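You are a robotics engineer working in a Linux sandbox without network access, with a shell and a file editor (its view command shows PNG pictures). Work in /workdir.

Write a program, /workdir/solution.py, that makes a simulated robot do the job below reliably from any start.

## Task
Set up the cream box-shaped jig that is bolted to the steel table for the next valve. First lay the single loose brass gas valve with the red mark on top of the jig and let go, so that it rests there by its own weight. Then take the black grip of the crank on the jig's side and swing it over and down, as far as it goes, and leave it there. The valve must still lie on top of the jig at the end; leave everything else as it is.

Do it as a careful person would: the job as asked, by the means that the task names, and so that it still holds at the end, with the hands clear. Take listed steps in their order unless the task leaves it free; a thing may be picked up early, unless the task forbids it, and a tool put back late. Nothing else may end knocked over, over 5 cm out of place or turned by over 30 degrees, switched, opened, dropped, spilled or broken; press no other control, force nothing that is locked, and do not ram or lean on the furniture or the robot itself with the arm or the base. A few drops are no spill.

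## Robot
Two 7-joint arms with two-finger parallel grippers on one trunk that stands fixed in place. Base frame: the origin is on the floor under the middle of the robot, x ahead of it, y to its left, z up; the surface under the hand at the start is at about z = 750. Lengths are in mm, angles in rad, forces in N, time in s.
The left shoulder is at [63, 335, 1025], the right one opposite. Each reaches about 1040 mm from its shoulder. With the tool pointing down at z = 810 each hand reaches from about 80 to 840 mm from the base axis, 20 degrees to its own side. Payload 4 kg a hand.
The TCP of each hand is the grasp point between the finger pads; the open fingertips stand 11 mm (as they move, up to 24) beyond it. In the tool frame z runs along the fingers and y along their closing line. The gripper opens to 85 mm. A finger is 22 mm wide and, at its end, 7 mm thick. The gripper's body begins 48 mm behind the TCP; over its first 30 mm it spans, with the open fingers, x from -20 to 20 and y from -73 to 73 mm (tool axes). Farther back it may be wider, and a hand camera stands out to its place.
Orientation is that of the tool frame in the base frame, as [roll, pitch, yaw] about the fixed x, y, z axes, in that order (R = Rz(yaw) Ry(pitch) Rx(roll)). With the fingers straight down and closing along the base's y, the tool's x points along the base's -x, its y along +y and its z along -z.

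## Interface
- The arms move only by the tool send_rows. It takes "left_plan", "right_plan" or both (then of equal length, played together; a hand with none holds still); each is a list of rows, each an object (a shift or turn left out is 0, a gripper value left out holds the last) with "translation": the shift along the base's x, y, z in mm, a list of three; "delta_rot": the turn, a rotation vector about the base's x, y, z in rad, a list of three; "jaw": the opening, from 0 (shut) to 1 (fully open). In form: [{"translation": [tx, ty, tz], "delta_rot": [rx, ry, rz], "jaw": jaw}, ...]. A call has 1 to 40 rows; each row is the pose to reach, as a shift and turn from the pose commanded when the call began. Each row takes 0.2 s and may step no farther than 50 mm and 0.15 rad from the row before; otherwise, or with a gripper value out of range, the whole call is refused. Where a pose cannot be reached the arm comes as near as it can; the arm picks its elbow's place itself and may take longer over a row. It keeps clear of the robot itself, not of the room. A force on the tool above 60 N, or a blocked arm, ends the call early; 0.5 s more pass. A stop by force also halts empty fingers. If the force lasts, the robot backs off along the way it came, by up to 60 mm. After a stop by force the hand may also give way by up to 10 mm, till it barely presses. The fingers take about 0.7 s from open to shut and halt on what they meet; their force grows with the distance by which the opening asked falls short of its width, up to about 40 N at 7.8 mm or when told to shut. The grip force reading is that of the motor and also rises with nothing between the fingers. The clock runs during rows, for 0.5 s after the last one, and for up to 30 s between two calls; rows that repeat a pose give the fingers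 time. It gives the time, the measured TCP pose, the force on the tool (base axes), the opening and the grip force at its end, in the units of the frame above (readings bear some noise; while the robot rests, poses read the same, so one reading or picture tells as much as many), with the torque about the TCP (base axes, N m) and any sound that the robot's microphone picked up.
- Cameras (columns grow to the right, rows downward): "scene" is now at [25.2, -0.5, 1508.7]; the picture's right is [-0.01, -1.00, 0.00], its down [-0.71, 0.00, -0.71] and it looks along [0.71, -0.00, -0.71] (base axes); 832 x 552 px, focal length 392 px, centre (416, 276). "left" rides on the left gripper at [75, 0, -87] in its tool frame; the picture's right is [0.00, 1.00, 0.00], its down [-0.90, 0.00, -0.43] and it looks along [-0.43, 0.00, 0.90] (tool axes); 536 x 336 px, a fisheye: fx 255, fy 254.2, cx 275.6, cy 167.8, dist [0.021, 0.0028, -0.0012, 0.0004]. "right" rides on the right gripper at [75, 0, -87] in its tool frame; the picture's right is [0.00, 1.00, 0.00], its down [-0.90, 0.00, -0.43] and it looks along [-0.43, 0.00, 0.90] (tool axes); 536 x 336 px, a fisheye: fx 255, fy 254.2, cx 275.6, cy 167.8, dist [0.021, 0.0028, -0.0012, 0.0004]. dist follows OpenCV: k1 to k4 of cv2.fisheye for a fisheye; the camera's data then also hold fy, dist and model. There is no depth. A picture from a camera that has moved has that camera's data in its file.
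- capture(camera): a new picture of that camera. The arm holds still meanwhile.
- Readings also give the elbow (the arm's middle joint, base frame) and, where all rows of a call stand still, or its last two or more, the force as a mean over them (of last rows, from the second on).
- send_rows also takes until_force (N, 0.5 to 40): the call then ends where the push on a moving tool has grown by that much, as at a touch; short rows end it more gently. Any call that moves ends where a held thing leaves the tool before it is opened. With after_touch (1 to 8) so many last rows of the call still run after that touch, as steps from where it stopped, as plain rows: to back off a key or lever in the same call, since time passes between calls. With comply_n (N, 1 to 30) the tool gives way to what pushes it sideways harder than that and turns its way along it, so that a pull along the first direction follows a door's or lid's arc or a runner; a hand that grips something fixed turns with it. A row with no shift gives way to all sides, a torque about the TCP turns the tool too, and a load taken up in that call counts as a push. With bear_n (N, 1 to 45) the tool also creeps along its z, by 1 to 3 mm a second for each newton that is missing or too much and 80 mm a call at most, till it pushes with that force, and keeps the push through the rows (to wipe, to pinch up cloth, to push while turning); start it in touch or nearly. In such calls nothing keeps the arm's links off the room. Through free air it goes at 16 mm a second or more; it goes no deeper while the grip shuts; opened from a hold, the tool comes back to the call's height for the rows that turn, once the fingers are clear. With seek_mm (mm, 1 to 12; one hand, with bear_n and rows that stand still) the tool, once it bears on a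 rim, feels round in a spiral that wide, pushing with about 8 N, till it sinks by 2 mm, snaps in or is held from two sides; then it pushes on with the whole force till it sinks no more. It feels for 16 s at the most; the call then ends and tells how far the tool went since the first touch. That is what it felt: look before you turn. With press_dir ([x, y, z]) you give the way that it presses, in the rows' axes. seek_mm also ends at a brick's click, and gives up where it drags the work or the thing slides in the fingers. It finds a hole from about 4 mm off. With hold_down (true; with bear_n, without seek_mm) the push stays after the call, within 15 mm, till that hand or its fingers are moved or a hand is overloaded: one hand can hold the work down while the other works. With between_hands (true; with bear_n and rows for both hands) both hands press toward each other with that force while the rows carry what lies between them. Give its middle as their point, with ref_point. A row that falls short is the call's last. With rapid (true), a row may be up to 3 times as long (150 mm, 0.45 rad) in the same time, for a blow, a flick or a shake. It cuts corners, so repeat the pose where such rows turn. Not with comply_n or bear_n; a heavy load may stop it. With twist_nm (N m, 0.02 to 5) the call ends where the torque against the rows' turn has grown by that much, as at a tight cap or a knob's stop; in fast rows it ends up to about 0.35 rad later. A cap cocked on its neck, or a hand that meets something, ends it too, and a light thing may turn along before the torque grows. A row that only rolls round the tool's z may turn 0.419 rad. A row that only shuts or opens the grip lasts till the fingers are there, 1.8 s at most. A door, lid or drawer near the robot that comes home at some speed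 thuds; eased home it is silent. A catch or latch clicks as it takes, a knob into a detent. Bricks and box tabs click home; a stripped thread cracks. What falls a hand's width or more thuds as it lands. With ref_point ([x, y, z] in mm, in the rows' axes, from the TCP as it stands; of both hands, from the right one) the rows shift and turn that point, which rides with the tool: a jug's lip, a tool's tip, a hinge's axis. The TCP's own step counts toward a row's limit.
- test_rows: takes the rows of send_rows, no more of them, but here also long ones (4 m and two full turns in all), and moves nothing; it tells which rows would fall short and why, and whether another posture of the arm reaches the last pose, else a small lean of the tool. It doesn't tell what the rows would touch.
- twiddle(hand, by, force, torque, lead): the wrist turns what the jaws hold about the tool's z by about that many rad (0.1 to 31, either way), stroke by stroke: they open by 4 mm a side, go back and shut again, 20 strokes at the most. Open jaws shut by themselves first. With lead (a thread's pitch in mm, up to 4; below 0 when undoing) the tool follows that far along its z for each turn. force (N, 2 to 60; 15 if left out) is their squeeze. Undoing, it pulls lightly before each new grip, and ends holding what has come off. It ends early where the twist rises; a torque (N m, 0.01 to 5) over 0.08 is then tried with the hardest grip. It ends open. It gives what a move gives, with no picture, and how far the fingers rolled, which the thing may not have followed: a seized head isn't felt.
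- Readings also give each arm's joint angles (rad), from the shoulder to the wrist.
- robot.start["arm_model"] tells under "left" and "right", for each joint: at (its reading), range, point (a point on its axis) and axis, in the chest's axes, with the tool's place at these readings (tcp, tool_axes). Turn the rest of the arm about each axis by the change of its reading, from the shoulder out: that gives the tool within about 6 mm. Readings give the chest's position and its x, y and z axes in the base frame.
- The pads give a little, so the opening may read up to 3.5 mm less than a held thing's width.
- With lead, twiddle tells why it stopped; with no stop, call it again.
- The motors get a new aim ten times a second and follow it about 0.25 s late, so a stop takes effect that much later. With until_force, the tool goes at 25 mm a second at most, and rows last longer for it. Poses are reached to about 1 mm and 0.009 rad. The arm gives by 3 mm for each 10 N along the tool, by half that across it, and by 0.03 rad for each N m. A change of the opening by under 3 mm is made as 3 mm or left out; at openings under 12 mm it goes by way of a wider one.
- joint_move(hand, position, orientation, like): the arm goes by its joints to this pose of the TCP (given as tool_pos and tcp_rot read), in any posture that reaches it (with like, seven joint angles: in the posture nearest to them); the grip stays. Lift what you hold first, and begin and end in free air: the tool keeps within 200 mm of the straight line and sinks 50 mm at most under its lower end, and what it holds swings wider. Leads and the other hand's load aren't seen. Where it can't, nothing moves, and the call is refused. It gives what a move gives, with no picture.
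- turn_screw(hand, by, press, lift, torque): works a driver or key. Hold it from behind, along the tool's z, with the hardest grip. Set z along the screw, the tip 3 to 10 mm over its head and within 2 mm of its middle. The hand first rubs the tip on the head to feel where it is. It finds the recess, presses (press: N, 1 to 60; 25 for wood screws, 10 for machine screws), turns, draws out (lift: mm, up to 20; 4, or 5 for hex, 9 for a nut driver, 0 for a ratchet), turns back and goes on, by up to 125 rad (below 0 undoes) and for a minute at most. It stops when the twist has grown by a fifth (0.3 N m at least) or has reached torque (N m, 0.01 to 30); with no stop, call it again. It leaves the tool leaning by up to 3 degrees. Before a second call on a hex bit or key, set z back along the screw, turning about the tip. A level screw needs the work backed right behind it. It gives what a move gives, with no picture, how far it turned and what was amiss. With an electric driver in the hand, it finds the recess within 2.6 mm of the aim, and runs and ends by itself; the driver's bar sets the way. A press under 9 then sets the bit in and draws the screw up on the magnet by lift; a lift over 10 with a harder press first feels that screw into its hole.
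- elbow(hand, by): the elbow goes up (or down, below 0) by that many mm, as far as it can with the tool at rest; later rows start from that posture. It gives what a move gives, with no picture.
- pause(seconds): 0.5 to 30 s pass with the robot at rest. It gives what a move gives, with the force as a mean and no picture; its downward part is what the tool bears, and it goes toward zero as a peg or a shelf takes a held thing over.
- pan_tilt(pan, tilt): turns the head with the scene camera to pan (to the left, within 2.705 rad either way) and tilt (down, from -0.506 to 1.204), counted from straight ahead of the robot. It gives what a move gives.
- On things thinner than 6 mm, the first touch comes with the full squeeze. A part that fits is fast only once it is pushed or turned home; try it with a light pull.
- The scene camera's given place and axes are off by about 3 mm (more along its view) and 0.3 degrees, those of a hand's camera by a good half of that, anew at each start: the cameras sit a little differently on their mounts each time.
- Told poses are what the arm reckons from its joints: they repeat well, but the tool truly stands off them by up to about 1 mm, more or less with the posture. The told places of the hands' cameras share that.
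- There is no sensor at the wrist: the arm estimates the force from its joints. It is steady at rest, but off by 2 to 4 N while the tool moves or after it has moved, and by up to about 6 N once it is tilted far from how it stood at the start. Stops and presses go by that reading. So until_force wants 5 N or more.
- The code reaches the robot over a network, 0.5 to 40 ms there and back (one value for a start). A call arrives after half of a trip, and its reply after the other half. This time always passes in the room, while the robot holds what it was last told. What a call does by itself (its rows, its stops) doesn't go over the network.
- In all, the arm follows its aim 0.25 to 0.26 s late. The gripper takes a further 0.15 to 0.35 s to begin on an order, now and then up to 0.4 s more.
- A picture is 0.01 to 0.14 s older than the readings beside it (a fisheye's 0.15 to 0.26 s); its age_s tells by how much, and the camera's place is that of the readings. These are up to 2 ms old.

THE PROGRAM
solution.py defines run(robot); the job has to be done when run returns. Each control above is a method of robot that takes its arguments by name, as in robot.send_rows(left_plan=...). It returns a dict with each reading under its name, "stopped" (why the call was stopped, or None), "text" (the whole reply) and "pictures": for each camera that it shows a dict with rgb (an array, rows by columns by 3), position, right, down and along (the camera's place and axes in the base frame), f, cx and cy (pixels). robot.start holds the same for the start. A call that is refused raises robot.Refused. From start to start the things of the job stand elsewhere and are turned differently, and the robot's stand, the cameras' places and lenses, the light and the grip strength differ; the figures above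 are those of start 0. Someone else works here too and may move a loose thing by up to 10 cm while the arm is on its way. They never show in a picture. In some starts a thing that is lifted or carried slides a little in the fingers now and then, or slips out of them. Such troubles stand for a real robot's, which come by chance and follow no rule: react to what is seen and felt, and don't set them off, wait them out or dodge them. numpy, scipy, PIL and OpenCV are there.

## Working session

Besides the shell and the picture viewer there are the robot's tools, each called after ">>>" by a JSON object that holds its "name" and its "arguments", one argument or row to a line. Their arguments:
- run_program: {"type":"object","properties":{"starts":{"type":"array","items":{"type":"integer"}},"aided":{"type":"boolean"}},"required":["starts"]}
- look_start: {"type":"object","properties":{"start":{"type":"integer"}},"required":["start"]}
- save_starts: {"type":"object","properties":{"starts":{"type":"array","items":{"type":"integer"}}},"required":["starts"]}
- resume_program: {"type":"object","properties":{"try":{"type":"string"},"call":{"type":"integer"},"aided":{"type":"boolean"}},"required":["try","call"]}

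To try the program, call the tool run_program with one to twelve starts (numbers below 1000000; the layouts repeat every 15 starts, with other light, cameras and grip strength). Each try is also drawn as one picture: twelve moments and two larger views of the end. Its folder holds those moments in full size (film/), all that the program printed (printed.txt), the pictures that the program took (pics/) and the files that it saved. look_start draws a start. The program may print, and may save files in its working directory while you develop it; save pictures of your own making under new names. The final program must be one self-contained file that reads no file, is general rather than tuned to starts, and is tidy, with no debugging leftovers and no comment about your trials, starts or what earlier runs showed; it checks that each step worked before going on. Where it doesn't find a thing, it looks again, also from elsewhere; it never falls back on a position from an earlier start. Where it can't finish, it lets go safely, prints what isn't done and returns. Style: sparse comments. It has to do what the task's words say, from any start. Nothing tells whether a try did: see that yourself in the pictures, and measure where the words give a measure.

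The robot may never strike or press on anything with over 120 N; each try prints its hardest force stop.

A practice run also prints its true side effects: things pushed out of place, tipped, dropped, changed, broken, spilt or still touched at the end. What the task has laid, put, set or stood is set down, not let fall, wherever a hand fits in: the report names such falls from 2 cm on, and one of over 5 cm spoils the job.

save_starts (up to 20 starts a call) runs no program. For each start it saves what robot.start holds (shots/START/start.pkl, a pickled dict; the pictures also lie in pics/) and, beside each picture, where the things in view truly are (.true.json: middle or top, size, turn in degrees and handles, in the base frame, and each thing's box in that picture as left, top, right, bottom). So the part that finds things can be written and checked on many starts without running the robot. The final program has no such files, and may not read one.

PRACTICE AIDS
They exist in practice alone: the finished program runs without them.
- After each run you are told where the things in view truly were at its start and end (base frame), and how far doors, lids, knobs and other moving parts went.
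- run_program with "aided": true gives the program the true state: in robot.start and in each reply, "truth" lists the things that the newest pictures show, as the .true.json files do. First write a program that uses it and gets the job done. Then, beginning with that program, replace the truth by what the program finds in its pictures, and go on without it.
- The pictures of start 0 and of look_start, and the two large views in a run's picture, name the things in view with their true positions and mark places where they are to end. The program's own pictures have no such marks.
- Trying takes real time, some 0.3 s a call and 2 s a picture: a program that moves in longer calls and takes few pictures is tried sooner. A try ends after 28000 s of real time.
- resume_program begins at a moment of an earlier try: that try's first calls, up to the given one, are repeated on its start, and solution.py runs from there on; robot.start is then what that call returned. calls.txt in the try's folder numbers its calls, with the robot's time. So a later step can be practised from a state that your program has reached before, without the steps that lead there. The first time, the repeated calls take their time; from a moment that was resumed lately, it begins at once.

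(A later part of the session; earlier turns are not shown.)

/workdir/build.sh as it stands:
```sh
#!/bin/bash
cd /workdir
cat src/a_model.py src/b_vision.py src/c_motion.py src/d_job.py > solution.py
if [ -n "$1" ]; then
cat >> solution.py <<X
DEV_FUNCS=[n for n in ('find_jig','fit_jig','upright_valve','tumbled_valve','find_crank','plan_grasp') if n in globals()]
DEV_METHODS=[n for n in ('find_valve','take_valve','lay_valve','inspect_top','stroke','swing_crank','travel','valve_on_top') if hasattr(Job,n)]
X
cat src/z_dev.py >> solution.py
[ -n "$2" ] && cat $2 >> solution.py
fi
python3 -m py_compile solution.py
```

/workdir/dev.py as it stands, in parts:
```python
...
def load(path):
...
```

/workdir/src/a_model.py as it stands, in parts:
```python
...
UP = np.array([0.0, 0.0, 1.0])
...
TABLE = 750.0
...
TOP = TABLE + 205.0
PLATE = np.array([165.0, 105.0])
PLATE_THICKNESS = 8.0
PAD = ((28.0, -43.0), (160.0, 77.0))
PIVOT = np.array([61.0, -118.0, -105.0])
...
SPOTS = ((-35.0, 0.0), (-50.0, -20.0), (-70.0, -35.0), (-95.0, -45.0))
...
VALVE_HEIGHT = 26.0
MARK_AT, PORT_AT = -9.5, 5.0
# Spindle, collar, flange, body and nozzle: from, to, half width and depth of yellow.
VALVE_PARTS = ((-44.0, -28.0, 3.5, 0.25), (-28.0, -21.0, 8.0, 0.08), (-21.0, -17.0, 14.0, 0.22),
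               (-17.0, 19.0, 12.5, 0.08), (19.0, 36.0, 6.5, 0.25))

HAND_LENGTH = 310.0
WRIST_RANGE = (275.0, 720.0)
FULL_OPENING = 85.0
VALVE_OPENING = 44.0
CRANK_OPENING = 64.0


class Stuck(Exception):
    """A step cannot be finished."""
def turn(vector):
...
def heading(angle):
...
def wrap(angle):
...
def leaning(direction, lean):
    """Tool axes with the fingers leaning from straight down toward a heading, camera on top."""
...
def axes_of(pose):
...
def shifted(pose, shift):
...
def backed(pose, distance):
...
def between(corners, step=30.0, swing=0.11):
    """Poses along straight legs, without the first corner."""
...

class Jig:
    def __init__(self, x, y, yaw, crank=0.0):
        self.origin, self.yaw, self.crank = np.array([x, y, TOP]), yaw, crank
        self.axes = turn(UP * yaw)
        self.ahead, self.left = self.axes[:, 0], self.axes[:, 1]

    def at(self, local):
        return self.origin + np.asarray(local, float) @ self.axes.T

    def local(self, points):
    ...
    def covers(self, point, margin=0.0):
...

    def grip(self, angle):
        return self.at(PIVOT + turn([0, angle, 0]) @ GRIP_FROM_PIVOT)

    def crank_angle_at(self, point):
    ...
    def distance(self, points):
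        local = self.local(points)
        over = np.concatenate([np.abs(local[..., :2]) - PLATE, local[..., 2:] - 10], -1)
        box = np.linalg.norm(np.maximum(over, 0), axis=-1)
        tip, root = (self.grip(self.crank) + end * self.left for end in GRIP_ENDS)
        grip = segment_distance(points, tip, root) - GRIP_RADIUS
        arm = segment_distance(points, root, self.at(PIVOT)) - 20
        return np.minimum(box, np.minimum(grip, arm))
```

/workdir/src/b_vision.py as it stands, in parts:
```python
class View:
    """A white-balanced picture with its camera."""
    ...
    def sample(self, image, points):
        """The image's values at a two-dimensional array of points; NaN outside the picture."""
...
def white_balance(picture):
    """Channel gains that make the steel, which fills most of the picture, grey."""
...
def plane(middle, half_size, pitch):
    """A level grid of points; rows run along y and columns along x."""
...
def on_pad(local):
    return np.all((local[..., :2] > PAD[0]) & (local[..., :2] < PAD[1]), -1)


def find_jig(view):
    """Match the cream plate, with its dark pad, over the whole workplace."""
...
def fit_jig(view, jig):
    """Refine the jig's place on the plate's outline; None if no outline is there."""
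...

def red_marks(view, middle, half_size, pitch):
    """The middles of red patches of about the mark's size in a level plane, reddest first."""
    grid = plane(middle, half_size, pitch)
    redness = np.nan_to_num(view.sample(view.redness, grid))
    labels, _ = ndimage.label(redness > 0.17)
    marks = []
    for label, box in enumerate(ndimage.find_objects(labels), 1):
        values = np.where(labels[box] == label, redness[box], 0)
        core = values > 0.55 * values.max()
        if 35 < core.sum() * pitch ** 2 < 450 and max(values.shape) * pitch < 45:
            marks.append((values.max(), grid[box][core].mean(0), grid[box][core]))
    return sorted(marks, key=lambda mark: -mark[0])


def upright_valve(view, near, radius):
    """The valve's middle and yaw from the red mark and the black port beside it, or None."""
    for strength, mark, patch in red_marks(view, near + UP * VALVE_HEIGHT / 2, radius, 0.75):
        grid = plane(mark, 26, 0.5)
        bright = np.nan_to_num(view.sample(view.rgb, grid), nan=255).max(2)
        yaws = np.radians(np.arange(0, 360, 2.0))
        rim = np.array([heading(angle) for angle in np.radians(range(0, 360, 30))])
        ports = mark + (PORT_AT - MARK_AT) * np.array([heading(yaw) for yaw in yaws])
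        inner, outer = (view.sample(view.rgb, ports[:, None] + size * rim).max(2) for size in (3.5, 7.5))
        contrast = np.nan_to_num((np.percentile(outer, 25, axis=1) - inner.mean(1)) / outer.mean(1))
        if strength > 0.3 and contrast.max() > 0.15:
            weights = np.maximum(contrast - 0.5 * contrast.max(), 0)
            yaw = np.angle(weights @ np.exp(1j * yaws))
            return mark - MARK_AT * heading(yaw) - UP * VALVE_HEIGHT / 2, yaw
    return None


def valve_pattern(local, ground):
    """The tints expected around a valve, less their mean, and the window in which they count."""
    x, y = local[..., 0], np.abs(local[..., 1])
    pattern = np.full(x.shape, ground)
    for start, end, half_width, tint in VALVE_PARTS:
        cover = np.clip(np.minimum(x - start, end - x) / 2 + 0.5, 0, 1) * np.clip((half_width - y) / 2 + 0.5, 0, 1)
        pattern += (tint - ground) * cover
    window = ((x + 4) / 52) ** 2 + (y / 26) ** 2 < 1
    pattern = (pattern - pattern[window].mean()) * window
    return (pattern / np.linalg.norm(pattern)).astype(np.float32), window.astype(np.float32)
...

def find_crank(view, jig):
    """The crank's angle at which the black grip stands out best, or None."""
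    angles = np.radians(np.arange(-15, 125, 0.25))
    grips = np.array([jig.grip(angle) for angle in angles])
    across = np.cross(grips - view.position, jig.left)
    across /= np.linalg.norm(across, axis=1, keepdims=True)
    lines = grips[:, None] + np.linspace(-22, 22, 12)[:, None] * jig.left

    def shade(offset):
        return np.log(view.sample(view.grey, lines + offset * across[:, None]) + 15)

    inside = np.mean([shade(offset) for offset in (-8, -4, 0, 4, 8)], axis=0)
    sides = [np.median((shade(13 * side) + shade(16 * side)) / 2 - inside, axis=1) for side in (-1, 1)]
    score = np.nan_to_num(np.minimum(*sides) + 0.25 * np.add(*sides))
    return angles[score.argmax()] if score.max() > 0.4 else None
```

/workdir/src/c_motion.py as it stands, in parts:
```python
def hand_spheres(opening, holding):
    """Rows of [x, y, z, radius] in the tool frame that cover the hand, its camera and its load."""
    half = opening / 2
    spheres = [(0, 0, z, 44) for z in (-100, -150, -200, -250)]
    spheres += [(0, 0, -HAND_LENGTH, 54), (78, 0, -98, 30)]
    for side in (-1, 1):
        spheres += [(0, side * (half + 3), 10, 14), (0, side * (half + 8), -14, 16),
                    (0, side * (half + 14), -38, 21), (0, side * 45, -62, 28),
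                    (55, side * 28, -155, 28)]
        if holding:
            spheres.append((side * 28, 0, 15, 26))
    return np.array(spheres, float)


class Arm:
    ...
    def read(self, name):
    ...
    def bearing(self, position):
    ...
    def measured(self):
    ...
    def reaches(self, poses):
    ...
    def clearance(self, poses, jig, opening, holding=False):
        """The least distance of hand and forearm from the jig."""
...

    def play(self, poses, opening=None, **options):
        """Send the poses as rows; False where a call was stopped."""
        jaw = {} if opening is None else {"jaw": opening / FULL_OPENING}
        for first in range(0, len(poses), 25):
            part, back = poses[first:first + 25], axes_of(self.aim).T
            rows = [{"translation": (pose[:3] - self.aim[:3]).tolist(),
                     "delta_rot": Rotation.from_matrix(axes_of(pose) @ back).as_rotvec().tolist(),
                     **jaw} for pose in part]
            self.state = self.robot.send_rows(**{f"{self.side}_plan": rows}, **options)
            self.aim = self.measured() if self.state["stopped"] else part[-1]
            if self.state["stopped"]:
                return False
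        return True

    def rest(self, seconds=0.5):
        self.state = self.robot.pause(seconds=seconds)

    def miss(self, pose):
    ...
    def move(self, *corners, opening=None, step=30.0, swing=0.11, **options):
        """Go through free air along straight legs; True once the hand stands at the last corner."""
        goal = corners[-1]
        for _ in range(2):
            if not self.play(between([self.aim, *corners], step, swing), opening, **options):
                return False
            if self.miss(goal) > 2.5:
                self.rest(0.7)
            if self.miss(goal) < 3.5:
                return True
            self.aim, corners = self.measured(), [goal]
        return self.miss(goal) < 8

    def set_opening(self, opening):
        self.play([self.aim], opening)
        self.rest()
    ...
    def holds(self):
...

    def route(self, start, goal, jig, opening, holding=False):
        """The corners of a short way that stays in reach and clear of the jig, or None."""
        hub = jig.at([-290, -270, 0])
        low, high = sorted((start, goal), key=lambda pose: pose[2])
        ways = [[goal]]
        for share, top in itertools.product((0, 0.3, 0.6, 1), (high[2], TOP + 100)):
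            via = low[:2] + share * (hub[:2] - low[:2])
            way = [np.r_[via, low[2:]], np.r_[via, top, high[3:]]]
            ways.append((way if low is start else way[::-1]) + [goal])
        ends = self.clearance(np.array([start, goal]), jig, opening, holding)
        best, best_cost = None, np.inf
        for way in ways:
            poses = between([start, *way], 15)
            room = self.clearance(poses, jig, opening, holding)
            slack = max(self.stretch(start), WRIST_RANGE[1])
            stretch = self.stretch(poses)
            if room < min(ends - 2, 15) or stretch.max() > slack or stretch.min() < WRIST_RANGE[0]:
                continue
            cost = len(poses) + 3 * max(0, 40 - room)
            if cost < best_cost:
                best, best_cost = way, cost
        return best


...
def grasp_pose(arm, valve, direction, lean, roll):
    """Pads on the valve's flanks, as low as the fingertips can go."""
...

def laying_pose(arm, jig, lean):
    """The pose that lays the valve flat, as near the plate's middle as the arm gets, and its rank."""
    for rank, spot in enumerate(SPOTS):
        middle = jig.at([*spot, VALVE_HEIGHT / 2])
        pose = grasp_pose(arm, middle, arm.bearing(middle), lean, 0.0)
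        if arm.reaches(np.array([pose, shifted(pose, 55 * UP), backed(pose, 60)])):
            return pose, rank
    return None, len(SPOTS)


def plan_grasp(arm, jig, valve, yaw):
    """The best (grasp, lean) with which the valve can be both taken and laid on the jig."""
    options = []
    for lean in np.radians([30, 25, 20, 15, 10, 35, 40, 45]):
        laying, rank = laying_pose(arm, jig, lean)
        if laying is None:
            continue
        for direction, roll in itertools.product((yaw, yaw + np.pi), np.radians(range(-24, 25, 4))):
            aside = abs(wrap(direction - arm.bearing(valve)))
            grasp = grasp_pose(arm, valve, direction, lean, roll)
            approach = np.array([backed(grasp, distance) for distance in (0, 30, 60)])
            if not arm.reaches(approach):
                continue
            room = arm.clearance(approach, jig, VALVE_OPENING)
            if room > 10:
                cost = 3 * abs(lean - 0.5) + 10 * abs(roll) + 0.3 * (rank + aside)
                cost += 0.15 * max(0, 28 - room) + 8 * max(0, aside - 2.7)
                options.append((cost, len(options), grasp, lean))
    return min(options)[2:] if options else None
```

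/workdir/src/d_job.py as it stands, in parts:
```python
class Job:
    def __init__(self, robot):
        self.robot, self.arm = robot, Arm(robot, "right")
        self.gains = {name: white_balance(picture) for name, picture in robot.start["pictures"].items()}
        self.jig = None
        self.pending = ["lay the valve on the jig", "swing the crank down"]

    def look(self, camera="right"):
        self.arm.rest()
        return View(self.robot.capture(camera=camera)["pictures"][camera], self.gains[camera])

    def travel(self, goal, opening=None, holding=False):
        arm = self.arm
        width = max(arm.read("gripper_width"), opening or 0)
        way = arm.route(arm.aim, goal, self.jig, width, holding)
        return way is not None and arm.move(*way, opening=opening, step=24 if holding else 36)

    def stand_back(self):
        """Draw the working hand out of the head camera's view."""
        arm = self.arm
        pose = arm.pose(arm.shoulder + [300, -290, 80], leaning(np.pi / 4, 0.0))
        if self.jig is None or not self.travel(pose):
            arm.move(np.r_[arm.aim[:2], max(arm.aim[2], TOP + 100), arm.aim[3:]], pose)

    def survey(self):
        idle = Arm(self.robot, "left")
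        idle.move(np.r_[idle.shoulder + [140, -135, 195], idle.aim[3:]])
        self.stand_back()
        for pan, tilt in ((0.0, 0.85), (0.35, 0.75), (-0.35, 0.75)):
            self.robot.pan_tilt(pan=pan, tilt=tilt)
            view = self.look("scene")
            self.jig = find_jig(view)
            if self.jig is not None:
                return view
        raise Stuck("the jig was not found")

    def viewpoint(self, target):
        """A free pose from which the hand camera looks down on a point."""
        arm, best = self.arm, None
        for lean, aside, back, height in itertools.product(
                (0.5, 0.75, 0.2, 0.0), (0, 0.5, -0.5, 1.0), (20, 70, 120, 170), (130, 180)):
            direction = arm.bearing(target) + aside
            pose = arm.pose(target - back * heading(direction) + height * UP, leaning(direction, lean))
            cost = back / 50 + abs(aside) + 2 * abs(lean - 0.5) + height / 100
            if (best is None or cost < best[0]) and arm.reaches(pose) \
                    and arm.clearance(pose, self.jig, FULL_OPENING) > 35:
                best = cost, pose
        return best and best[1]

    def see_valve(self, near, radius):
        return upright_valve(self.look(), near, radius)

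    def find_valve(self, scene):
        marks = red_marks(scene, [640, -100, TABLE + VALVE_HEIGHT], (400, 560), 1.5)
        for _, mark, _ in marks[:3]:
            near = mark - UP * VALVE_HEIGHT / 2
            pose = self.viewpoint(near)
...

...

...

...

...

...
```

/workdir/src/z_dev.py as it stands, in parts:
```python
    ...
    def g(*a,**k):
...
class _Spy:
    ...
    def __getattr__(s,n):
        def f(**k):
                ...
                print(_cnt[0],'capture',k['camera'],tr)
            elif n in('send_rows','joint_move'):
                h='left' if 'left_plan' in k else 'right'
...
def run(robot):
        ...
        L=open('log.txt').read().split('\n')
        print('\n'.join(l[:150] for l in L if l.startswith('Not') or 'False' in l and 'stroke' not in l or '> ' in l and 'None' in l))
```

View /tmp/v.png

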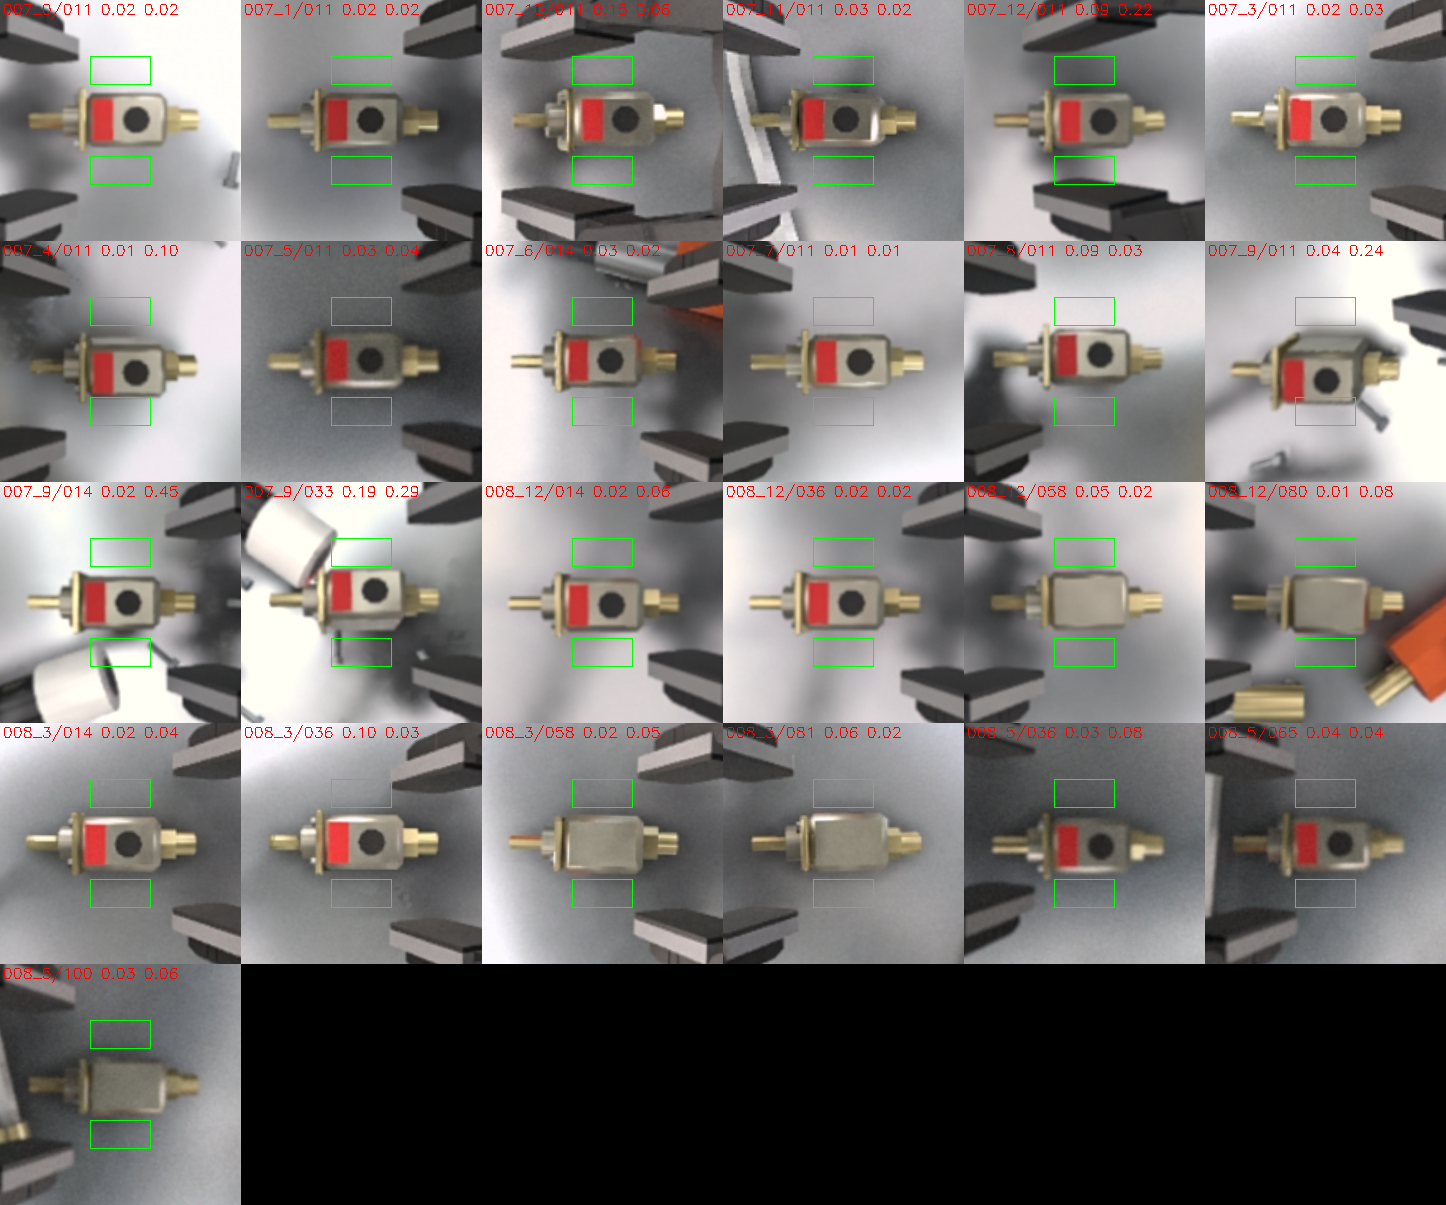

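```bash
cd /workdir && cp -r src src_v1 && python3 - <<'E'
def sub(p,a,b):
    s=open(p).read(); assert s.count(a)==1,(p,a,s.count(a)); open(p,'w').write(s.replace(a,b))
def cut(p,a,b,new):
    s=open(p).read(); i=s.index(a); j=s.index(b,i) if b else len(s); open(p,'w').write(s[:i]+new+s[j:])
A,B,C='src/a_model.py','src/b_vision.py','src/c_motion.py'
sub(A,"PAD = ((28.0, -43.0), (160.0, 77.0))","PAD = np.array([[28.0, -43.0, 0.0], [160.0, 77.0, 12.0]])")
sub(A,"MARK_AT, PORT_AT = -9.5, 5.0\n","")
sub(A,"""CRANK_OPENING = 64.0
""","""NARROW_OPENING = 36.0
CRANK_OPENING = 64.0
CARRY_HEIGHT = 42.0
MAX_ROWS = 40

# Joint angles that pick a posture: at rest, and beside the jig with the wrist bent down or up.
AT_REST = [-0.8, 0.3, 0.0, 1.4, 0.0, 1.5, 1.6]
WRIST_DOWN = [0.0, 0.3, -0.5, 1.7, 0.1, 0.7, 0.0]
WRIST_UP = [-0.2, 0.7, -1.0, 2.1, -0.5, -1.2, -0.5]
""")
sub(A,"""class Jig:
""","""def box_distance(points, low, high):
    return np.linalg.norm(points - np.clip(points, low, high), axis=-1)


class Jig:
""")
cut(A,"        over = np.concatenate","        tip, root","""        body = box_distance(local, np.r_[-PLATE, TABLE - TOP], np.r_[PLATE, 0])
""")
sub(A,"return np.minimum(box, np.minimum(grip, arm))","return np.min([body, box_distance(local, *PAD), grip, arm], axis=0)")
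sub(A,"""    def grip(self, angle):""","""    def hides(self, point, eye):
        return self.covers(eye + (point - eye) * (TOP - eye[2]) / (point[2] - eye[2]))

    def grip(self, angle):""")
sub(B,"(local[..., :2] > PAD[0]) & (local[..., :2] < PAD[1])","(local[..., :2] > PAD[0, :2]) & (local[..., :2] < PAD[1, :2])")
cut(B,"def red_marks(","def find_crank(",'''def red_marks(view, middle, half_size, pitch):
    """Places in a level plane that have a red patch of the mark's size over them, reddest first."""
    grid = plane(middle, half_size, pitch)
    redness = np.nan_to_num(view.sample(view.redness, grid + UP * VALVE_HEIGHT / 2))
    labels, _ = ndimage.label(redness > 0.17)
    marks = []
    for label, box in enumerate(ndimage.find_objects(labels), 1):
        values = np.where(labels[box] == label, redness[box], 0)
        core = values > 0.55 * values.max()
        if 35 < core.sum() * pitch ** 2 < 450 and max(values.shape) * pitch < 45:
            marks.append((values.max(), grid[box][core].mean(0)))
    return [place for _, place in sorted(marks, key=lambda mark: -mark[0])]


def detail(image, fine, coarse):
    return cv2.GaussianBlur(image, (0, 0), fine) - cv2.GaussianBlur(image, (0, 0), coarse)


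def new_things(view, earlier, middle, half_size):
    """Places in a level plane where something lies that the earlier view lacks, plainest first."""
    grid = plane(middle, half_size, 2.5)
    now, then = (detail(np.sqrt(np.nan_to_num(v.sample(v.rgb, grid)) + 10), 0.8, 4) for v in (view, earlier))
    fresh = cv2.GaussianBlur(np.minimum(np.abs(now - then), np.abs(now)).mean(2), (0, 0), 6)
    peaks = (fresh == ndimage.maximum_filter(fresh, 31)) & (fresh > 0.2)
    return list(grid[peaks][np.argsort(-fresh[peaks])])


def valve_pattern(local, ground):
    """The tints expected around a valve, less their mean, and the window in which they count."""
    x, y = local[..., 0], np.abs(local[..., 1])
    pattern = np.full(x.shape, ground)
    for start, end, half_width, tint in VALVE_PARTS:
        depth = np.minimum(np.minimum(x - start, end - x), half_width - y)
        pattern += (tint - ground) * np.clip(depth / 2 + 0.5, 0, 1)
    window = ((x + 4) / 52) ** 2 + (y / 26) ** 2 < 1
    pattern = (pattern - pattern[window].mean()) * window
    return (pattern / np.linalg.norm(pattern)).astype(np.float32), window.astype(np.float32)


def match_valve(view, near, radius, ground):
    """The middle and yaw that look most like the valve, whichever of its sides is up."""
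    grid, patch = plane(near, radius + 56, 2.0), plane([0, 0, 0], 56, 2.0)
    tint = np.nan_to_num(view.sample(view.tint, grid), nan=ground)
    inner = (slice(len(patch) // 2, -(len(patch) // 2)),) * 2
    best = (-np.inf, near, 0.0)
    for yaw in np.radians(range(0, 360, 8)):
        pattern, window = valve_pattern(patch @ turn(UP * yaw), ground)
        total, squares = (cv2.filter2D(tint ** power, -1, window) for power in (1, 2))
        spread = np.maximum(squares - total ** 2 / window.sum(), 0) + window.sum() * TINT_NOISE ** 2
        score = (cv2.filter2D(tint, -1, pattern) / np.sqrt(spread))[inner]
        if score.max() > best[0]:
            best = (score.max(), grid[inner][np.unravel_index(score.argmax(), score.shape)], yaw)
    return best[1:]


def fit_valve(view, middle, yaw, ground):
    """Refine a match: its likeness from 0 to 1, middle and yaw."""
    local = plane([-4, 0, 0], (52, 26), 1.0)
    pattern, window = valve_pattern(local, ground)

    def misfit(params):
        points = np.r_[params[:2], middle[2]] + local @ turn(UP * params[2] / 30).T
        tint = np.nan_to_num(view.sample(view.tint, points), nan=ground)
        return -np.sum(tint * pattern) / np.sqrt((tint[window > 0].var() + TINT_NOISE ** 2) * window.sum())

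    start = np.r_[middle[:2], 30 * yaw]
    simplex = start + np.vstack([np.zeros(3), 2 * np.eye(3)])
    fit = minimize(misfit, start, method="Nelder-Mead", options={"initial_simplex": simplex, "xatol": 0.05})
    return -fit.fun, np.r_[fit.x[:2], middle[2]], wrap(fit.x[2] / 30)


def see_valve(view, near, radius, least=0.72):
    """The valve's middle and yaw, or None; less likeness is asked for at a red mark."""
    around = view.sample(view.tint, plane(near, 70, 5))
    ground = float(np.nanmedian(around)) if np.isfinite(around).any() else 0.0
    searches = [(mark, 16, 0.55) for mark in red_marks(view, near, radius, 1.0)[:3]]
    for place, reach, needed in searches + [(near, radius, least)]:
        likeness, middle, yaw = fit_valve(view, *match_valve(view, place, reach, ground), ground)
        if likeness > needed:
            return middle, yaw
    return None


def crowded(view, middle, yaw):
    """Whether something lies beside the valve's body, where the fingertips go."""
    local = plane([0, 0, -10], 50, 0.5)
    shade = np.log(np.nan_to_num(view.sample(view.grey, middle + local @ turn(UP * yaw).T)) + 20)
    beside = (np.abs(local[..., 0]) < 15) & (np.abs(np.abs(local[..., 1]) - 25) < 7)
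    return bool(np.abs(detail(shade, 1.6, 5))[beside].max() > 0.16)


''')
sub(A,"\nHAND_LENGTH","TINT_NOISE = 0.015\n\nHAND_LENGTH")

sub(C,"""        if holding:
            spheres.append((side * 28, 0, 15, 26))
""","""        if holding:
            spheres += [(side * 8, 0, 16 + side * 5, 21), (side * 28, 0, 16 + side * 16, 18)]
""")
cut(C,"    def play(","    def rest(",'''    def plan(self, poses, opening=None):
        jaw = {} if opening is None else {"jaw": opening / FULL_OPENING}
        turns = Rotation.from_matrix(axes_of(np.array(poses)) @ axes_of(self.aim).T).as_rotvec()
        return {f"{self.side}_plan": [
            {"translation": (pose[:3] - self.aim[:3]).tolist(), "delta_rot": vector.tolist(), **jaw}
            for pose, vector in zip(poses, turns)]}

    def can_follow(self, corners):
        poses = between([self.aim, *corners], 90, 0.3)[:MAX_ROWS]
        return "every row is in reach" in self.robot.test_rows(**self.plan(poses))["text"]

    def play(self, poses, opening=None, **options):
        """Send the poses as rows; False where a call was stopped."""
        for first in range(0, len(poses), MAX_ROWS):
            part = poses[first:first + MAX_ROWS]
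            self.state = self.robot.send_rows(**self.plan(part, opening), **options)
            self.aim = self.measured() if self.state["stopped"] else part[-1]
            if self.state["stopped"]:
                return False
        return True

    def change_posture(self, position, axes, joints):
        orientation = Rotation.from_matrix(axes).as_euler("xyz")
        try:
            self.robot.joint_move(hand=self.side, position=position.tolist(),
                                  orientation=orientation.tolist(), like=joints)
        except self.robot.Refused:
            return
        self.rest()
        self.aim = self.measured()

''')
sub(C,"""            if not self.play(between([self.aim, *corners], step, swing), opening, **options):
""","""            poses = between([self.aim, *corners], step, swing)
            if len(poses) > MAX_ROWS:
                # Within one call the arm can choose its elbow's place for the whole way.
                poses = between([self.aim, *corners], 45, 0.14)
            if not self.play(poses, opening, **options):
""")
sub(C,"""            self.aim, corners = self.measured(), [goal]
        return self.miss(goal) < 8
""","""            self.aim, corners = self.measured(), [goal]
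            if self.miss(goal) > 40:
                break
        return self.miss(goal) < 8
""")
sub(C,"""            slack = max(self.stretch(start), WRIST_RANGE[1])
            stretch = self.stretch(poses)
            if room < min(ends - 2, 15) or stretch.max() > slack or stretch.min() < WRIST_RANGE[0]:
                continue
""","""            if room < min(ends - 2, 15) or not self.reaches(poses[min(3, len(poses) - 1):]):
                continue
""")
cut(C,"def laying_pose(",None,'''def laying_pose(arm, jig, lean):
    """The pose that lays the valve flat, as near the plate's middle as the arm gets, and its rank."""
    for rank, spot in enumerate(SPOTS):
        middle = jig.at([*spot, VALVE_HEIGHT / 2])
        pose = grasp_pose(arm, middle, arm.bearing(middle), lean, 0.0)
        if arm.reaches(np.array([pose, shifted(pose, CARRY_HEIGHT * UP), backed(pose, 60)])):
            return pose, rank
    return None, len(SPOTS)


def plan_grasp(arm, jig, valve, yaw):
    """The best (grasp, lean) with which the valve can be both taken and laid on the jig, or None."""
    options = []
    for lean in np.radians([30, 25, 20, 15, 10, 35, 40, 45]):
        laying, rank = laying_pose(arm, jig, lean)
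        if laying is None:
            continue
        for direction, roll in itertools.product((yaw, yaw + np.pi), np.radians(range(-24, 25, 4))):
            aside = abs(wrap(direction - arm.bearing(valve)))
            grasp = grasp_pose(arm, valve, direction, lean, roll)
            approach = np.array([backed(grasp, distance) for distance in (60, 30, 0)])
            if not arm.reaches(approach):
                continue
            room = arm.clearance(approach[:2] if valve[2] > TOP else approach, jig, VALVE_OPENING)
            if room > 10:
                cost = 3 * abs(lean - 0.5) + 10 * abs(roll) + 0.3 * (rank + aside)
                cost += 0.15 * max(0, 28 - room) + 8 * max(0, aside - 2.7)
                cost += 1.5 * (arm.miss(approach[0]) > READY_WITHIN)
                options.append((cost, len(options), grasp, lean))
    return min(options)[2:] if options else None


''')
sub(A,"CARRY_HEIGHT = 42.0\n","CARRY_HEIGHT = 42.0\nREADY_WITHIN = 14.0\n")
open('src/d_job.py','w').write('''class Job:
    def __init__(self, robot):
        self.robot, self.arm = robot, Arm(robot, "right")
        self.gains = {name: white_balance(picture) for name, picture in robot.start["pictures"].items()}
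        self.jig = self.first_scene = self.taken_at = self.laid_at = None
        self.valve_laid = self.crank_swung = False

    def look(self, camera="right"):
        self.arm.rest()
        return View(self.robot.capture(camera=camera)["pictures"][camera], self.gains[camera])

    def route(self, goal, opening=None):
        arm = self.arm
        return arm.route(goal, self.jig, max(arm.read("gripper_width"), opening or 0), arm.holds())

    def travel(self, goal, opening=None):
        """Go round the jig to a pose; by way of the resting place if the direct way fails."""
        arm = self.arm
        way = self.route(goal, opening)
        if way is None or not arm.can_follow(way):
            self.stand_back()
            way = self.route(goal, opening)
        return way is not None and arm.move(*way, opening=opening, step=24 if arm.holds() else 36)

    def stand_back(self):
        """Draw the working hand out of the head camera's view, into a plain posture."""
        arm = self.arm
        pose = arm.pose(arm.shoulder + [300, -290, 80], leaning(np.pi / 4, 0.0))
        for _ in range(2):
            rise = np.r_[arm.aim[:2], max(arm.aim[2], TOP + 100), arm.aim[3:]]
            if arm.move(*(self.jig and self.route(pose) or [rise, pose])):
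                break
        twisted = np.abs(np.subtract(arm.read("joint angles"), AT_REST)).max() > 1.5
        if twisted and arm.aim[2] > TOP + 80:
            arm.change_posture(pose[:3], axes_of(pose), AT_REST)

    def survey(self):
        idle = Arm(self.robot, "left")
        idle.move(np.r_[idle.shoulder + [140, -135, 195], idle.aim[3:]])
        self.stand_back()
        for pan, tilt in ((0.0, 0.85), (0.35, 0.75), (-0.35, 0.75)):
            self.robot.pan_tilt(pan=pan, tilt=tilt)
            self.first_scene = self.look("scene")
            self.jig = find_jig(self.first_scene)
            if self.jig is not None:
                return
        raise Stuck("the jig was not found")

    def viewpoint(self, target):
        """A free pose from which the hand camera looks down on a point, or None."""
        arm, best, best_cost = self.arm, None, np.inf
        for lean, aside, back, height in itertools.product(
                (0.5, 0.75, 0.25, 0.0), (0, 0.5, -0.5, 1.0), (20, 70, 120, 170), (140, 180)):
            direction = arm.bearing(target) + aside
            pose = arm.pose(target - back * heading(direction) + height * UP, leaning(direction, lean))
            cost = back / 50 + abs(aside) + 2 * abs(lean - 0.5) + height / 100
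            cost += max(0, 420 - arm.stretch(pose)) / 60
            if cost < best_cost and arm.reaches(pose) and arm.clearance(pose, self.jig, FULL_OPENING) > 35:
                best, best_cost = pose, cost
        return best

    def find_valve(self, scene):
        """Look closely at red marks, then at things that have moved, then all over the table."""
        middle, half_size = np.array([640, -100, TABLE + VALVE_HEIGHT / 2]), (400, 560)
        places = red_marks(scene, middle, half_size, 1.5)[:3]
        places += new_things(scene, self.first_scene, middle, half_size)[:2]
        places += [middle + [x, y, 0] for x in (-170, 80) for y in (-300, -80, 140)]
        for near in places:
            if self.jig.hides(near, scene.position):
                found = self.inspect_top()
            else:
                pose = self.viewpoint(near)
                found = pose is not None and self.travel(pose, FULL_OPENING) and see_valve(self.look(), near, 170)
            if found:
                return found
        return self.inspect_top()

    def take_valve(self, valve, yaw):
        """Close in on the valve, looking again on the way; the lean it is held with, or None."""
        arm, view = self.arm, None
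        for _ in range(6):
            plan = plan_grasp(arm, self.jig, valve, yaw)
            if plan is None:
                return None
            grasp, lean = plan
            ready = backed(grasp, 60)
            if view and arm.miss(ready) < READY_WITHIN:
                break
            view = self.travel(ready, VALVE_OPENING) and self.look()
            found = view and (see_valve(view, valve, 140) or see_valve(view, valve, 8, 0.6))
            if not found:
                return None
            valve, yaw = found
        else:
            return None
        opening = VALVE_OPENING
        if crowded(view, valve, yaw):
            opening, grasp = NARROW_OPENING, shifted(grasp, 5.5 * UP)
        arm.move(backed(grasp, 45), opening=opening, step=8)
        if arm.move(grasp, step=5, until_force=12) or arm.miss(grasp) < 8:
            self.taken_at = arm.aim
            arm.set_opening(0)
        if arm.holds() and arm.move(shifted(arm.aim, 10 * UP), ready, step=10) and arm.holds():
            return lean
        if arm.holds():
            self.set_down(grasp)
        else:
            arm.move(ready, step=12)
        return None

    def set_down(self, pose):
        """Lower the valve toward a pose till it touches, let go and draw back; False if it was lost."""
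        arm = self.arm
        for _ in range(3):
            arm.play(between([arm.aim, shifted(pose, -8 * UP)], 2.5), until_force=8)
            if arm.aim[2] < pose[2] + 4 or not arm.holds():
                break
        held = arm.holds()
        arm.set_opening(VALVE_OPENING)
        arm.move(backed(arm.aim, 60), step=10)
        return held

    def lay_valve(self, lean):
        arm = self.arm
        laying, rank = laying_pose(arm, self.jig, lean)
        for _ in range(2):
            if arm.holds() and self.travel(shifted(laying, CARRY_HEIGHT * UP)) and arm.holds():
                self.laid_at = self.jig.at([*SPOTS[rank], VALVE_HEIGHT / 2])
                return self.set_down(laying)
        self.put_back()
        return False

    def put_back(self):
        """Set a valve that is still in the fingers down where it was taken."""
        if self.taken_at is not None and self.arm.holds():
            if not self.travel(shifted(self.taken_at, CARRY_HEIGHT * UP)):
                self.taken_at = np.r_[self.arm.aim[:2], self.taken_at[2], self.arm.aim[3:]]
            self.set_down(self.taken_at)

    def inspect_top(self):
        """From above the plate: refine the jig's place, read the crank and look for the valve."""
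        arm, jig = self.arm, self.jig
        pose = arm.pose(jig.at([-100, -75, 130]), leaning(jig.yaw, 0.7))
        if not (self.travel(pose, FULL_OPENING) or self.travel(pose, FULL_OPENING)):
            raise Stuck("the hand cannot get above the jig")
        view = self.look()
        self.jig = fit_jig(view, jig) or jig
        angle = find_crank(view, self.jig)
        self.jig.crank = jig.crank if angle is None else angle
        found = self.laid_at is not None and see_valve(view, self.laid_at, 20, 0.55)
        found = found or see_valve(view, jig.at([-40, 0, VALVE_HEIGHT / 2]), 160)
        return found if found and self.jig.covers(found[0], 8) else None

    def bring_valve(self, scene):
        for attempt in range(10):
            found = self.find_valve(scene)
            lean = found and self.take_valve(*found)
            if lean:
                self.valve_laid = self.lay_valve(lean) and bool(self.inspect_top())
            elif found and found[0][2] > TOP:
                self.valve_laid = bool(self.inspect_top())
            if self.valve_laid:
                self.taken_at = None
                return
            if not found and attempt:
                raise Stuck("the valve was not found")
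            self.stand_back()
            scene = self.look("scene")
        raise Stuck("the valve could not be brought onto the jig")

    def grip_pose(self, angle, pitch):
        """The pads above and below the crank's grip, the camera on the side away from the jig."""
        jig = self.jig
        z = jig.ahead * np.cos(pitch) - UP * np.sin(pitch)
        axes = np.column_stack([-jig.left, np.cross(z, -jig.left), z])
        return self.arm.pose(jig.grip(angle) - 3 * z, axes)

    def bend_wrist(self, upward):
        """Change posture beside the jig; bent upward, the wrist has room for the whole swing."""
        arm, jig = self.arm, self.jig
        free = jig.at([-190, -320, 150])
        postures = [(leaning(jig.yaw, 0.7), WRIST_DOWN), (axes_of(self.grip_pose(0, 0.3)), WRIST_UP)]
        (before, _), (after, joints) = postures if upward else postures[::-1]
        if not self.travel(arm.pose(free, before), CRANK_OPENING):
            raise Stuck("the hand cannot get beside the jig")
        arm.change_posture(free, after, joints)

    def stroke(self):
        """Turn the crank on, the hand turning with it: "free", "stop", or None if it was not gripped."""
        arm, jig = self.arm, self.jig
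        turns = np.radians(np.arange(0, 41, 1.25))
        poses = np.array([self.grip_pose(jig.crank + t, 0.1 + t) for t in turns])
        poses = poses[:np.argmax(np.r_[arm.stretch(poses) > WRIST_RANGE[1] - 8, True])]
        if len(poses) < 4 or not arm.move(poses[0], opening=CRANK_OPENING, step=12, swing=0.06):
            return None
        arm.set_opening(0)
        outcome = None
        if arm.holds():
            give = np.r_[(arm.measured() - poses[0])[:3], 0, 0, 0]
            outcome = "free" if arm.play(poses + give, until_force=20) else "stop"
            reached = arm.measured() - give
            jig.crank = jig.crank_angle_at(reached[:3] + 3 * axes_of(reached)[:, 2])
        arm.set_opening(CRANK_OPENING)
        return outcome

    def swing_to_stop(self):
        """Stroke by stroke, until a fresh grip gets the crank no farther."""
        for _ in range(9):
            before = self.jig.crank
            outcome = self.stroke()
            if outcome is None:
                return False
            if outcome == "stop" and self.jig.crank - before < np.radians(2.5):
                return True
        return False

    def swing_crank(self):
        arm = self.arm
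        for _ in range(3):
            self.bend_wrist(upward=True)
            at_stop = False
            if self.travel(backed(self.grip_pose(self.jig.crank, 0.1), 90)):
                at_stop = self.swing_to_stop()
                arm.move(backed(arm.aim, 90), step=15)
            left_at = self.jig.crank
            self.bend_wrist(upward=False)
            self.valve_laid = bool(self.inspect_top())
            self.crank_swung = at_stop and self.jig.crank > max(left_at - np.radians(8), np.radians(60))
            if self.crank_swung:
                return
        raise Stuck("the crank did not stay at its stop")

    def run(self):
        self.survey()
        self.bring_valve(self.first_scene)
        self.swing_crank()
        if not self.valve_laid:
            self.stand_back()
            self.bring_valve(self.look("scene"))

    def withdraw(self):
        """Leave nothing in the fingers and the hand clear of the work."""
        arm = self.arm
        self.put_back()
        if arm.holds():
            arm.set_opening(CRANK_OPENING)
            arm.move(backed(arm.aim, 90), step=15)
        self.stand_back()


def run(robot):
    job = Job(robot)
    for step in (job.run, job.withdraw):
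        try:
            step()
        except (Stuck, robot.Refused) as trouble:
            print(f"Stopped: {trouble}")
    if not job.valve_laid:
        print("Not done: the valve does not lie on top of the jig.")
    if not job.crank_swung:
        print("Not done: the crank is not swung down to its stop.")
''')
sub(C,"    def route(self, start, goal, jig, opening, holding=False):","    def route(self, goal, jig, opening, holding):")
sub(C,"        hub = jig.at([-290, -270, 0])\n","        start, hub = self.aim, jig.at([-290, -270, 0])\n")
E
sed -i "s/'upright_valve','tumbled_valve'/'see_valve','crowded'/; s/'valve_on_top'/'set_down','bring_valve'/" build.sh
python3 - <<'E'
p='/workdir/src/z_dev.py'; s=open(p).read()
s=s.replace("l.startswith('Not') or 'False' in l and 'stroke' not in l or '> ' in l and 'None' in l","l.startswith(('Not','Stopped','test')) or 'False' in l and 'crowded' not in l or 'crowded True' in l or '> ' in l and 'None' in l and not any(w in l for w in('swing_crank','bring_valve'))")
s=s.replace("            elif n in('send_rows'","            elif n=='test_rows':\n                if 'every row' not in r['text']: print('test',r['text'][:300])\n            elif n in('send_rows'")
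open(p,'w').write(s)
E
./build.sh dev && grep -h "find_crank" -B3 runs/007_start{0,1,3,4,6}/log.txt | grep -E "find_crank|capture" | cut -c1-90
```

```text
30 capture right  V[673.0, 151.0, 968.0] 39.0 t0 C-0.0
  > find_crank -0.009
71 capture right  V[673.0, 151.0, 968.0] 39.0 t0 C100.0
  > find_crank 1.745
77 capture right  V[673.0, 151.0, 968.0] 39.0 t0 C100.0
  > find_crank 1.745
30 capture right  V[668.0, 104.0, 968.0] -144.0 t0 C-0.0
  > find_crank -0.009
67 capture right  V[668.0, 104.0, 968.0] -144.0 t0 C100.0
  > find_crank 1.763
73 capture right  V[668.0, 104.0, 968.0] -144.0 t0 C100.0
  > find_crank 1.737
30 capture right  V[668.0, 106.0, 968.0] -144.0 t0 C-0.0
  > find_crank -0.013
65 capture right  V[668.0, 106.0, 968.0] -144.0 t0 C99.8
  > find_crank 1.758
72 capture right  V[668.0, 106.0, 968.0] -144.0 t0 C99.8
  > find_crank 1.754
31 capture right  V[672.0, 95.0, 968.0] 35.0 t0 C-0.0
  > find_crank -0.017
67 capture right  V[672.0, 95.0, 968.0] 35.0 t0 C99.9
  > find_crank 1.758
74 capture right  V[672.0, 95.0, 968.0] 35.0 t0 C99.9
  > find_crank 1.776
32 capture right  V[668.0, 62.0, 968.0] -147.0 t0 C-0.0
  > find_crank -0.026
69 capture right  V[668.0, 62.0, 968.0] -147.0 t0 C100.0
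  > find_crank 1.780
75 capture right  V[668.0, 62.0, 968.0] -147.0 t0 C100.0
  > find_crank 1.815
```

```bash
cd /workdir && python3 - <<'E'
def sub(p,a,b):
    s=open(p).read(); assert s.count(a)==1,(p,a,s.count(a)); open(p,'w').write(s.replace(a,b))
def cut(p,a,b,new):
    s=open(p).read(); i=s.index(a); j=s.index(b,i) if b else len(s); open(p,'w').write(s[:i]+new+s[j:])
D='src/d_job.py'
sub(D,"""        else:
            arm.move(ready, step=12)
        return None
""","""        else:
            arm.set_opening(opening)
            arm.move(ready, step=12)
        return None
""")
cut(D,"    def bring_valve(","    def grip_pose(",'''    def bring_valve(self, scene):
        """A valve that has slipped is taken again, also from the jig's top if the hand can."""
        for attempt in range(10):
            found = self.find_valve(scene)
            if not found and attempt:
                raise Stuck("the valve was not found")
            if found and found[0][2] > TOP and (attempt > 6 or not plan_grasp(self.arm, self.jig, *found)):
                self.valve_laid = True
            elif found:
                lean = self.take_valve(*found)
                self.valve_laid = bool(lean and self.lay_valve(lean) and self.inspect_top())
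            if self.valve_laid:
                self.taken_at = None
                return
            self.stand_back()
            scene = self.look("scene")
        raise Stuck("the valve could not be brought onto the jig")

''')
sub(D,"""        if arm.holds():
            arm.set_opening(CRANK_OPENING)
""","""        if self.jig and arm.clearance(arm.aim, self.jig, arm.read("gripper_width")) < 5:
            arm.set_opening(CRANK_OPENING)
""")
E
./build.sh dev
cat > test_plan.py <<'E'
import pickle,time,json,sys
from multiprocessing import Pool
exec(open('src/a_model.py').read()+open('src/c_motion.py').read())
class R: start=pickle.load(open('shots/0/start.pkl','rb'))
arm=Arm(R,'right')
np.set_printoptions(precision=0,suppress=True,linewidth=160)
def truejig(c): 
    o=np.array(c,float)+turn(UP*np.radians(20))@[-7.7,-1.3,0]; return Jig(o[0],o[1],np.radians(20))
def one(s):
    rng=np.random.default_rng(s)
    T={t['name']:t for c in('left','right','scene') for t in json.load(open(f'shots/{s}/pics/000_{c}.true.json'))['things']}
    v=T['red-dot gas valve'];jig=truejig(T['bolted assembly jig']['centre']);bad=[];n=0;noway=0
    for k in range(30):
        V=np.array(v['centre'])+(k>0)*rng.uniform(40,100)*heading(rng.uniform(0,7));yaw=np.radians(v['yaw']+(k>0)*rng.normal(0,15))
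        if any(jig.covers(V+e*heading(yaw),-12) for e in(-44,0,36)): continue
        n+=1; g=plan_grasp(arm,jig,V,yaw)
        if g is None: bad.append((jig.local(V)[:2],int(np.degrees(wrap(yaw-jig.yaw))))); continue
        L,_=laying_pose(arm,jig,g[1]); keep=arm.aim; arm.aim=backed(g[0],60)
        noway+=arm.route(shifted(L,CARRY_HEIGHT*UP),jig,24,True) is None; arm.aim=keep
    return s,jig.local(np.array(v['centre']))[:2],v['centre'],n,noway,bad
if __name__=='__main__':
    for r in Pool(2).map(one,range(15)): print(*r)
E
time python3 test_plan.py
```

```text
0 [-204. -402.] [645.0, -281.0, 763.0] 30 0 []
1 [-301. -293.] [517.0, -262.0, 763.0] 30 0 []
2 [  40. -282.] [783.0, 15.0, 763.0] 30 1 [(array([ 115., -250.]), -52)]
3 [-328. -343.] [508.0, -318.0, 763.0] 30 0 []
4 [ -33. -245.] [752.0, -125.0, 763.0] 30 0 [(array([  24., -177.]), -68), (array([  -6., -153.]), -25)]
5 [-326. -298.] [495.0, -225.0, 763.0] 30 0 []
6 [-214. -324.] [609.0, -312.0, 763.0] 30 0 []
7 [-331. -301.] [491.0, -230.0, 763.0] 30 0 []
8 [  -6. -266.] [785.0, -186.0, 763.0] 30 0 [(array([  62., -257.]), 114)]
9 [  21. -267.] [810.0, -128.0, 763.0] 30 0 []
10 [-197. -427.] [660.0, -302.0, 763.0] 30 0 []
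11 [-426. -274.] [393.0, -337.0, 763.0] 30 0 []
12 [-309. -380.] [489.0, -197.0, 763.0] 30 0 []
13 [-295. -360.] [545.0, -323.0, 763.0] 30 0 []
14 [-239. -366.] [550.0, -159.0, 763.0] 30 0 []
real	0m19.748s
user	0m37.588s
sys	0m0.083s
```

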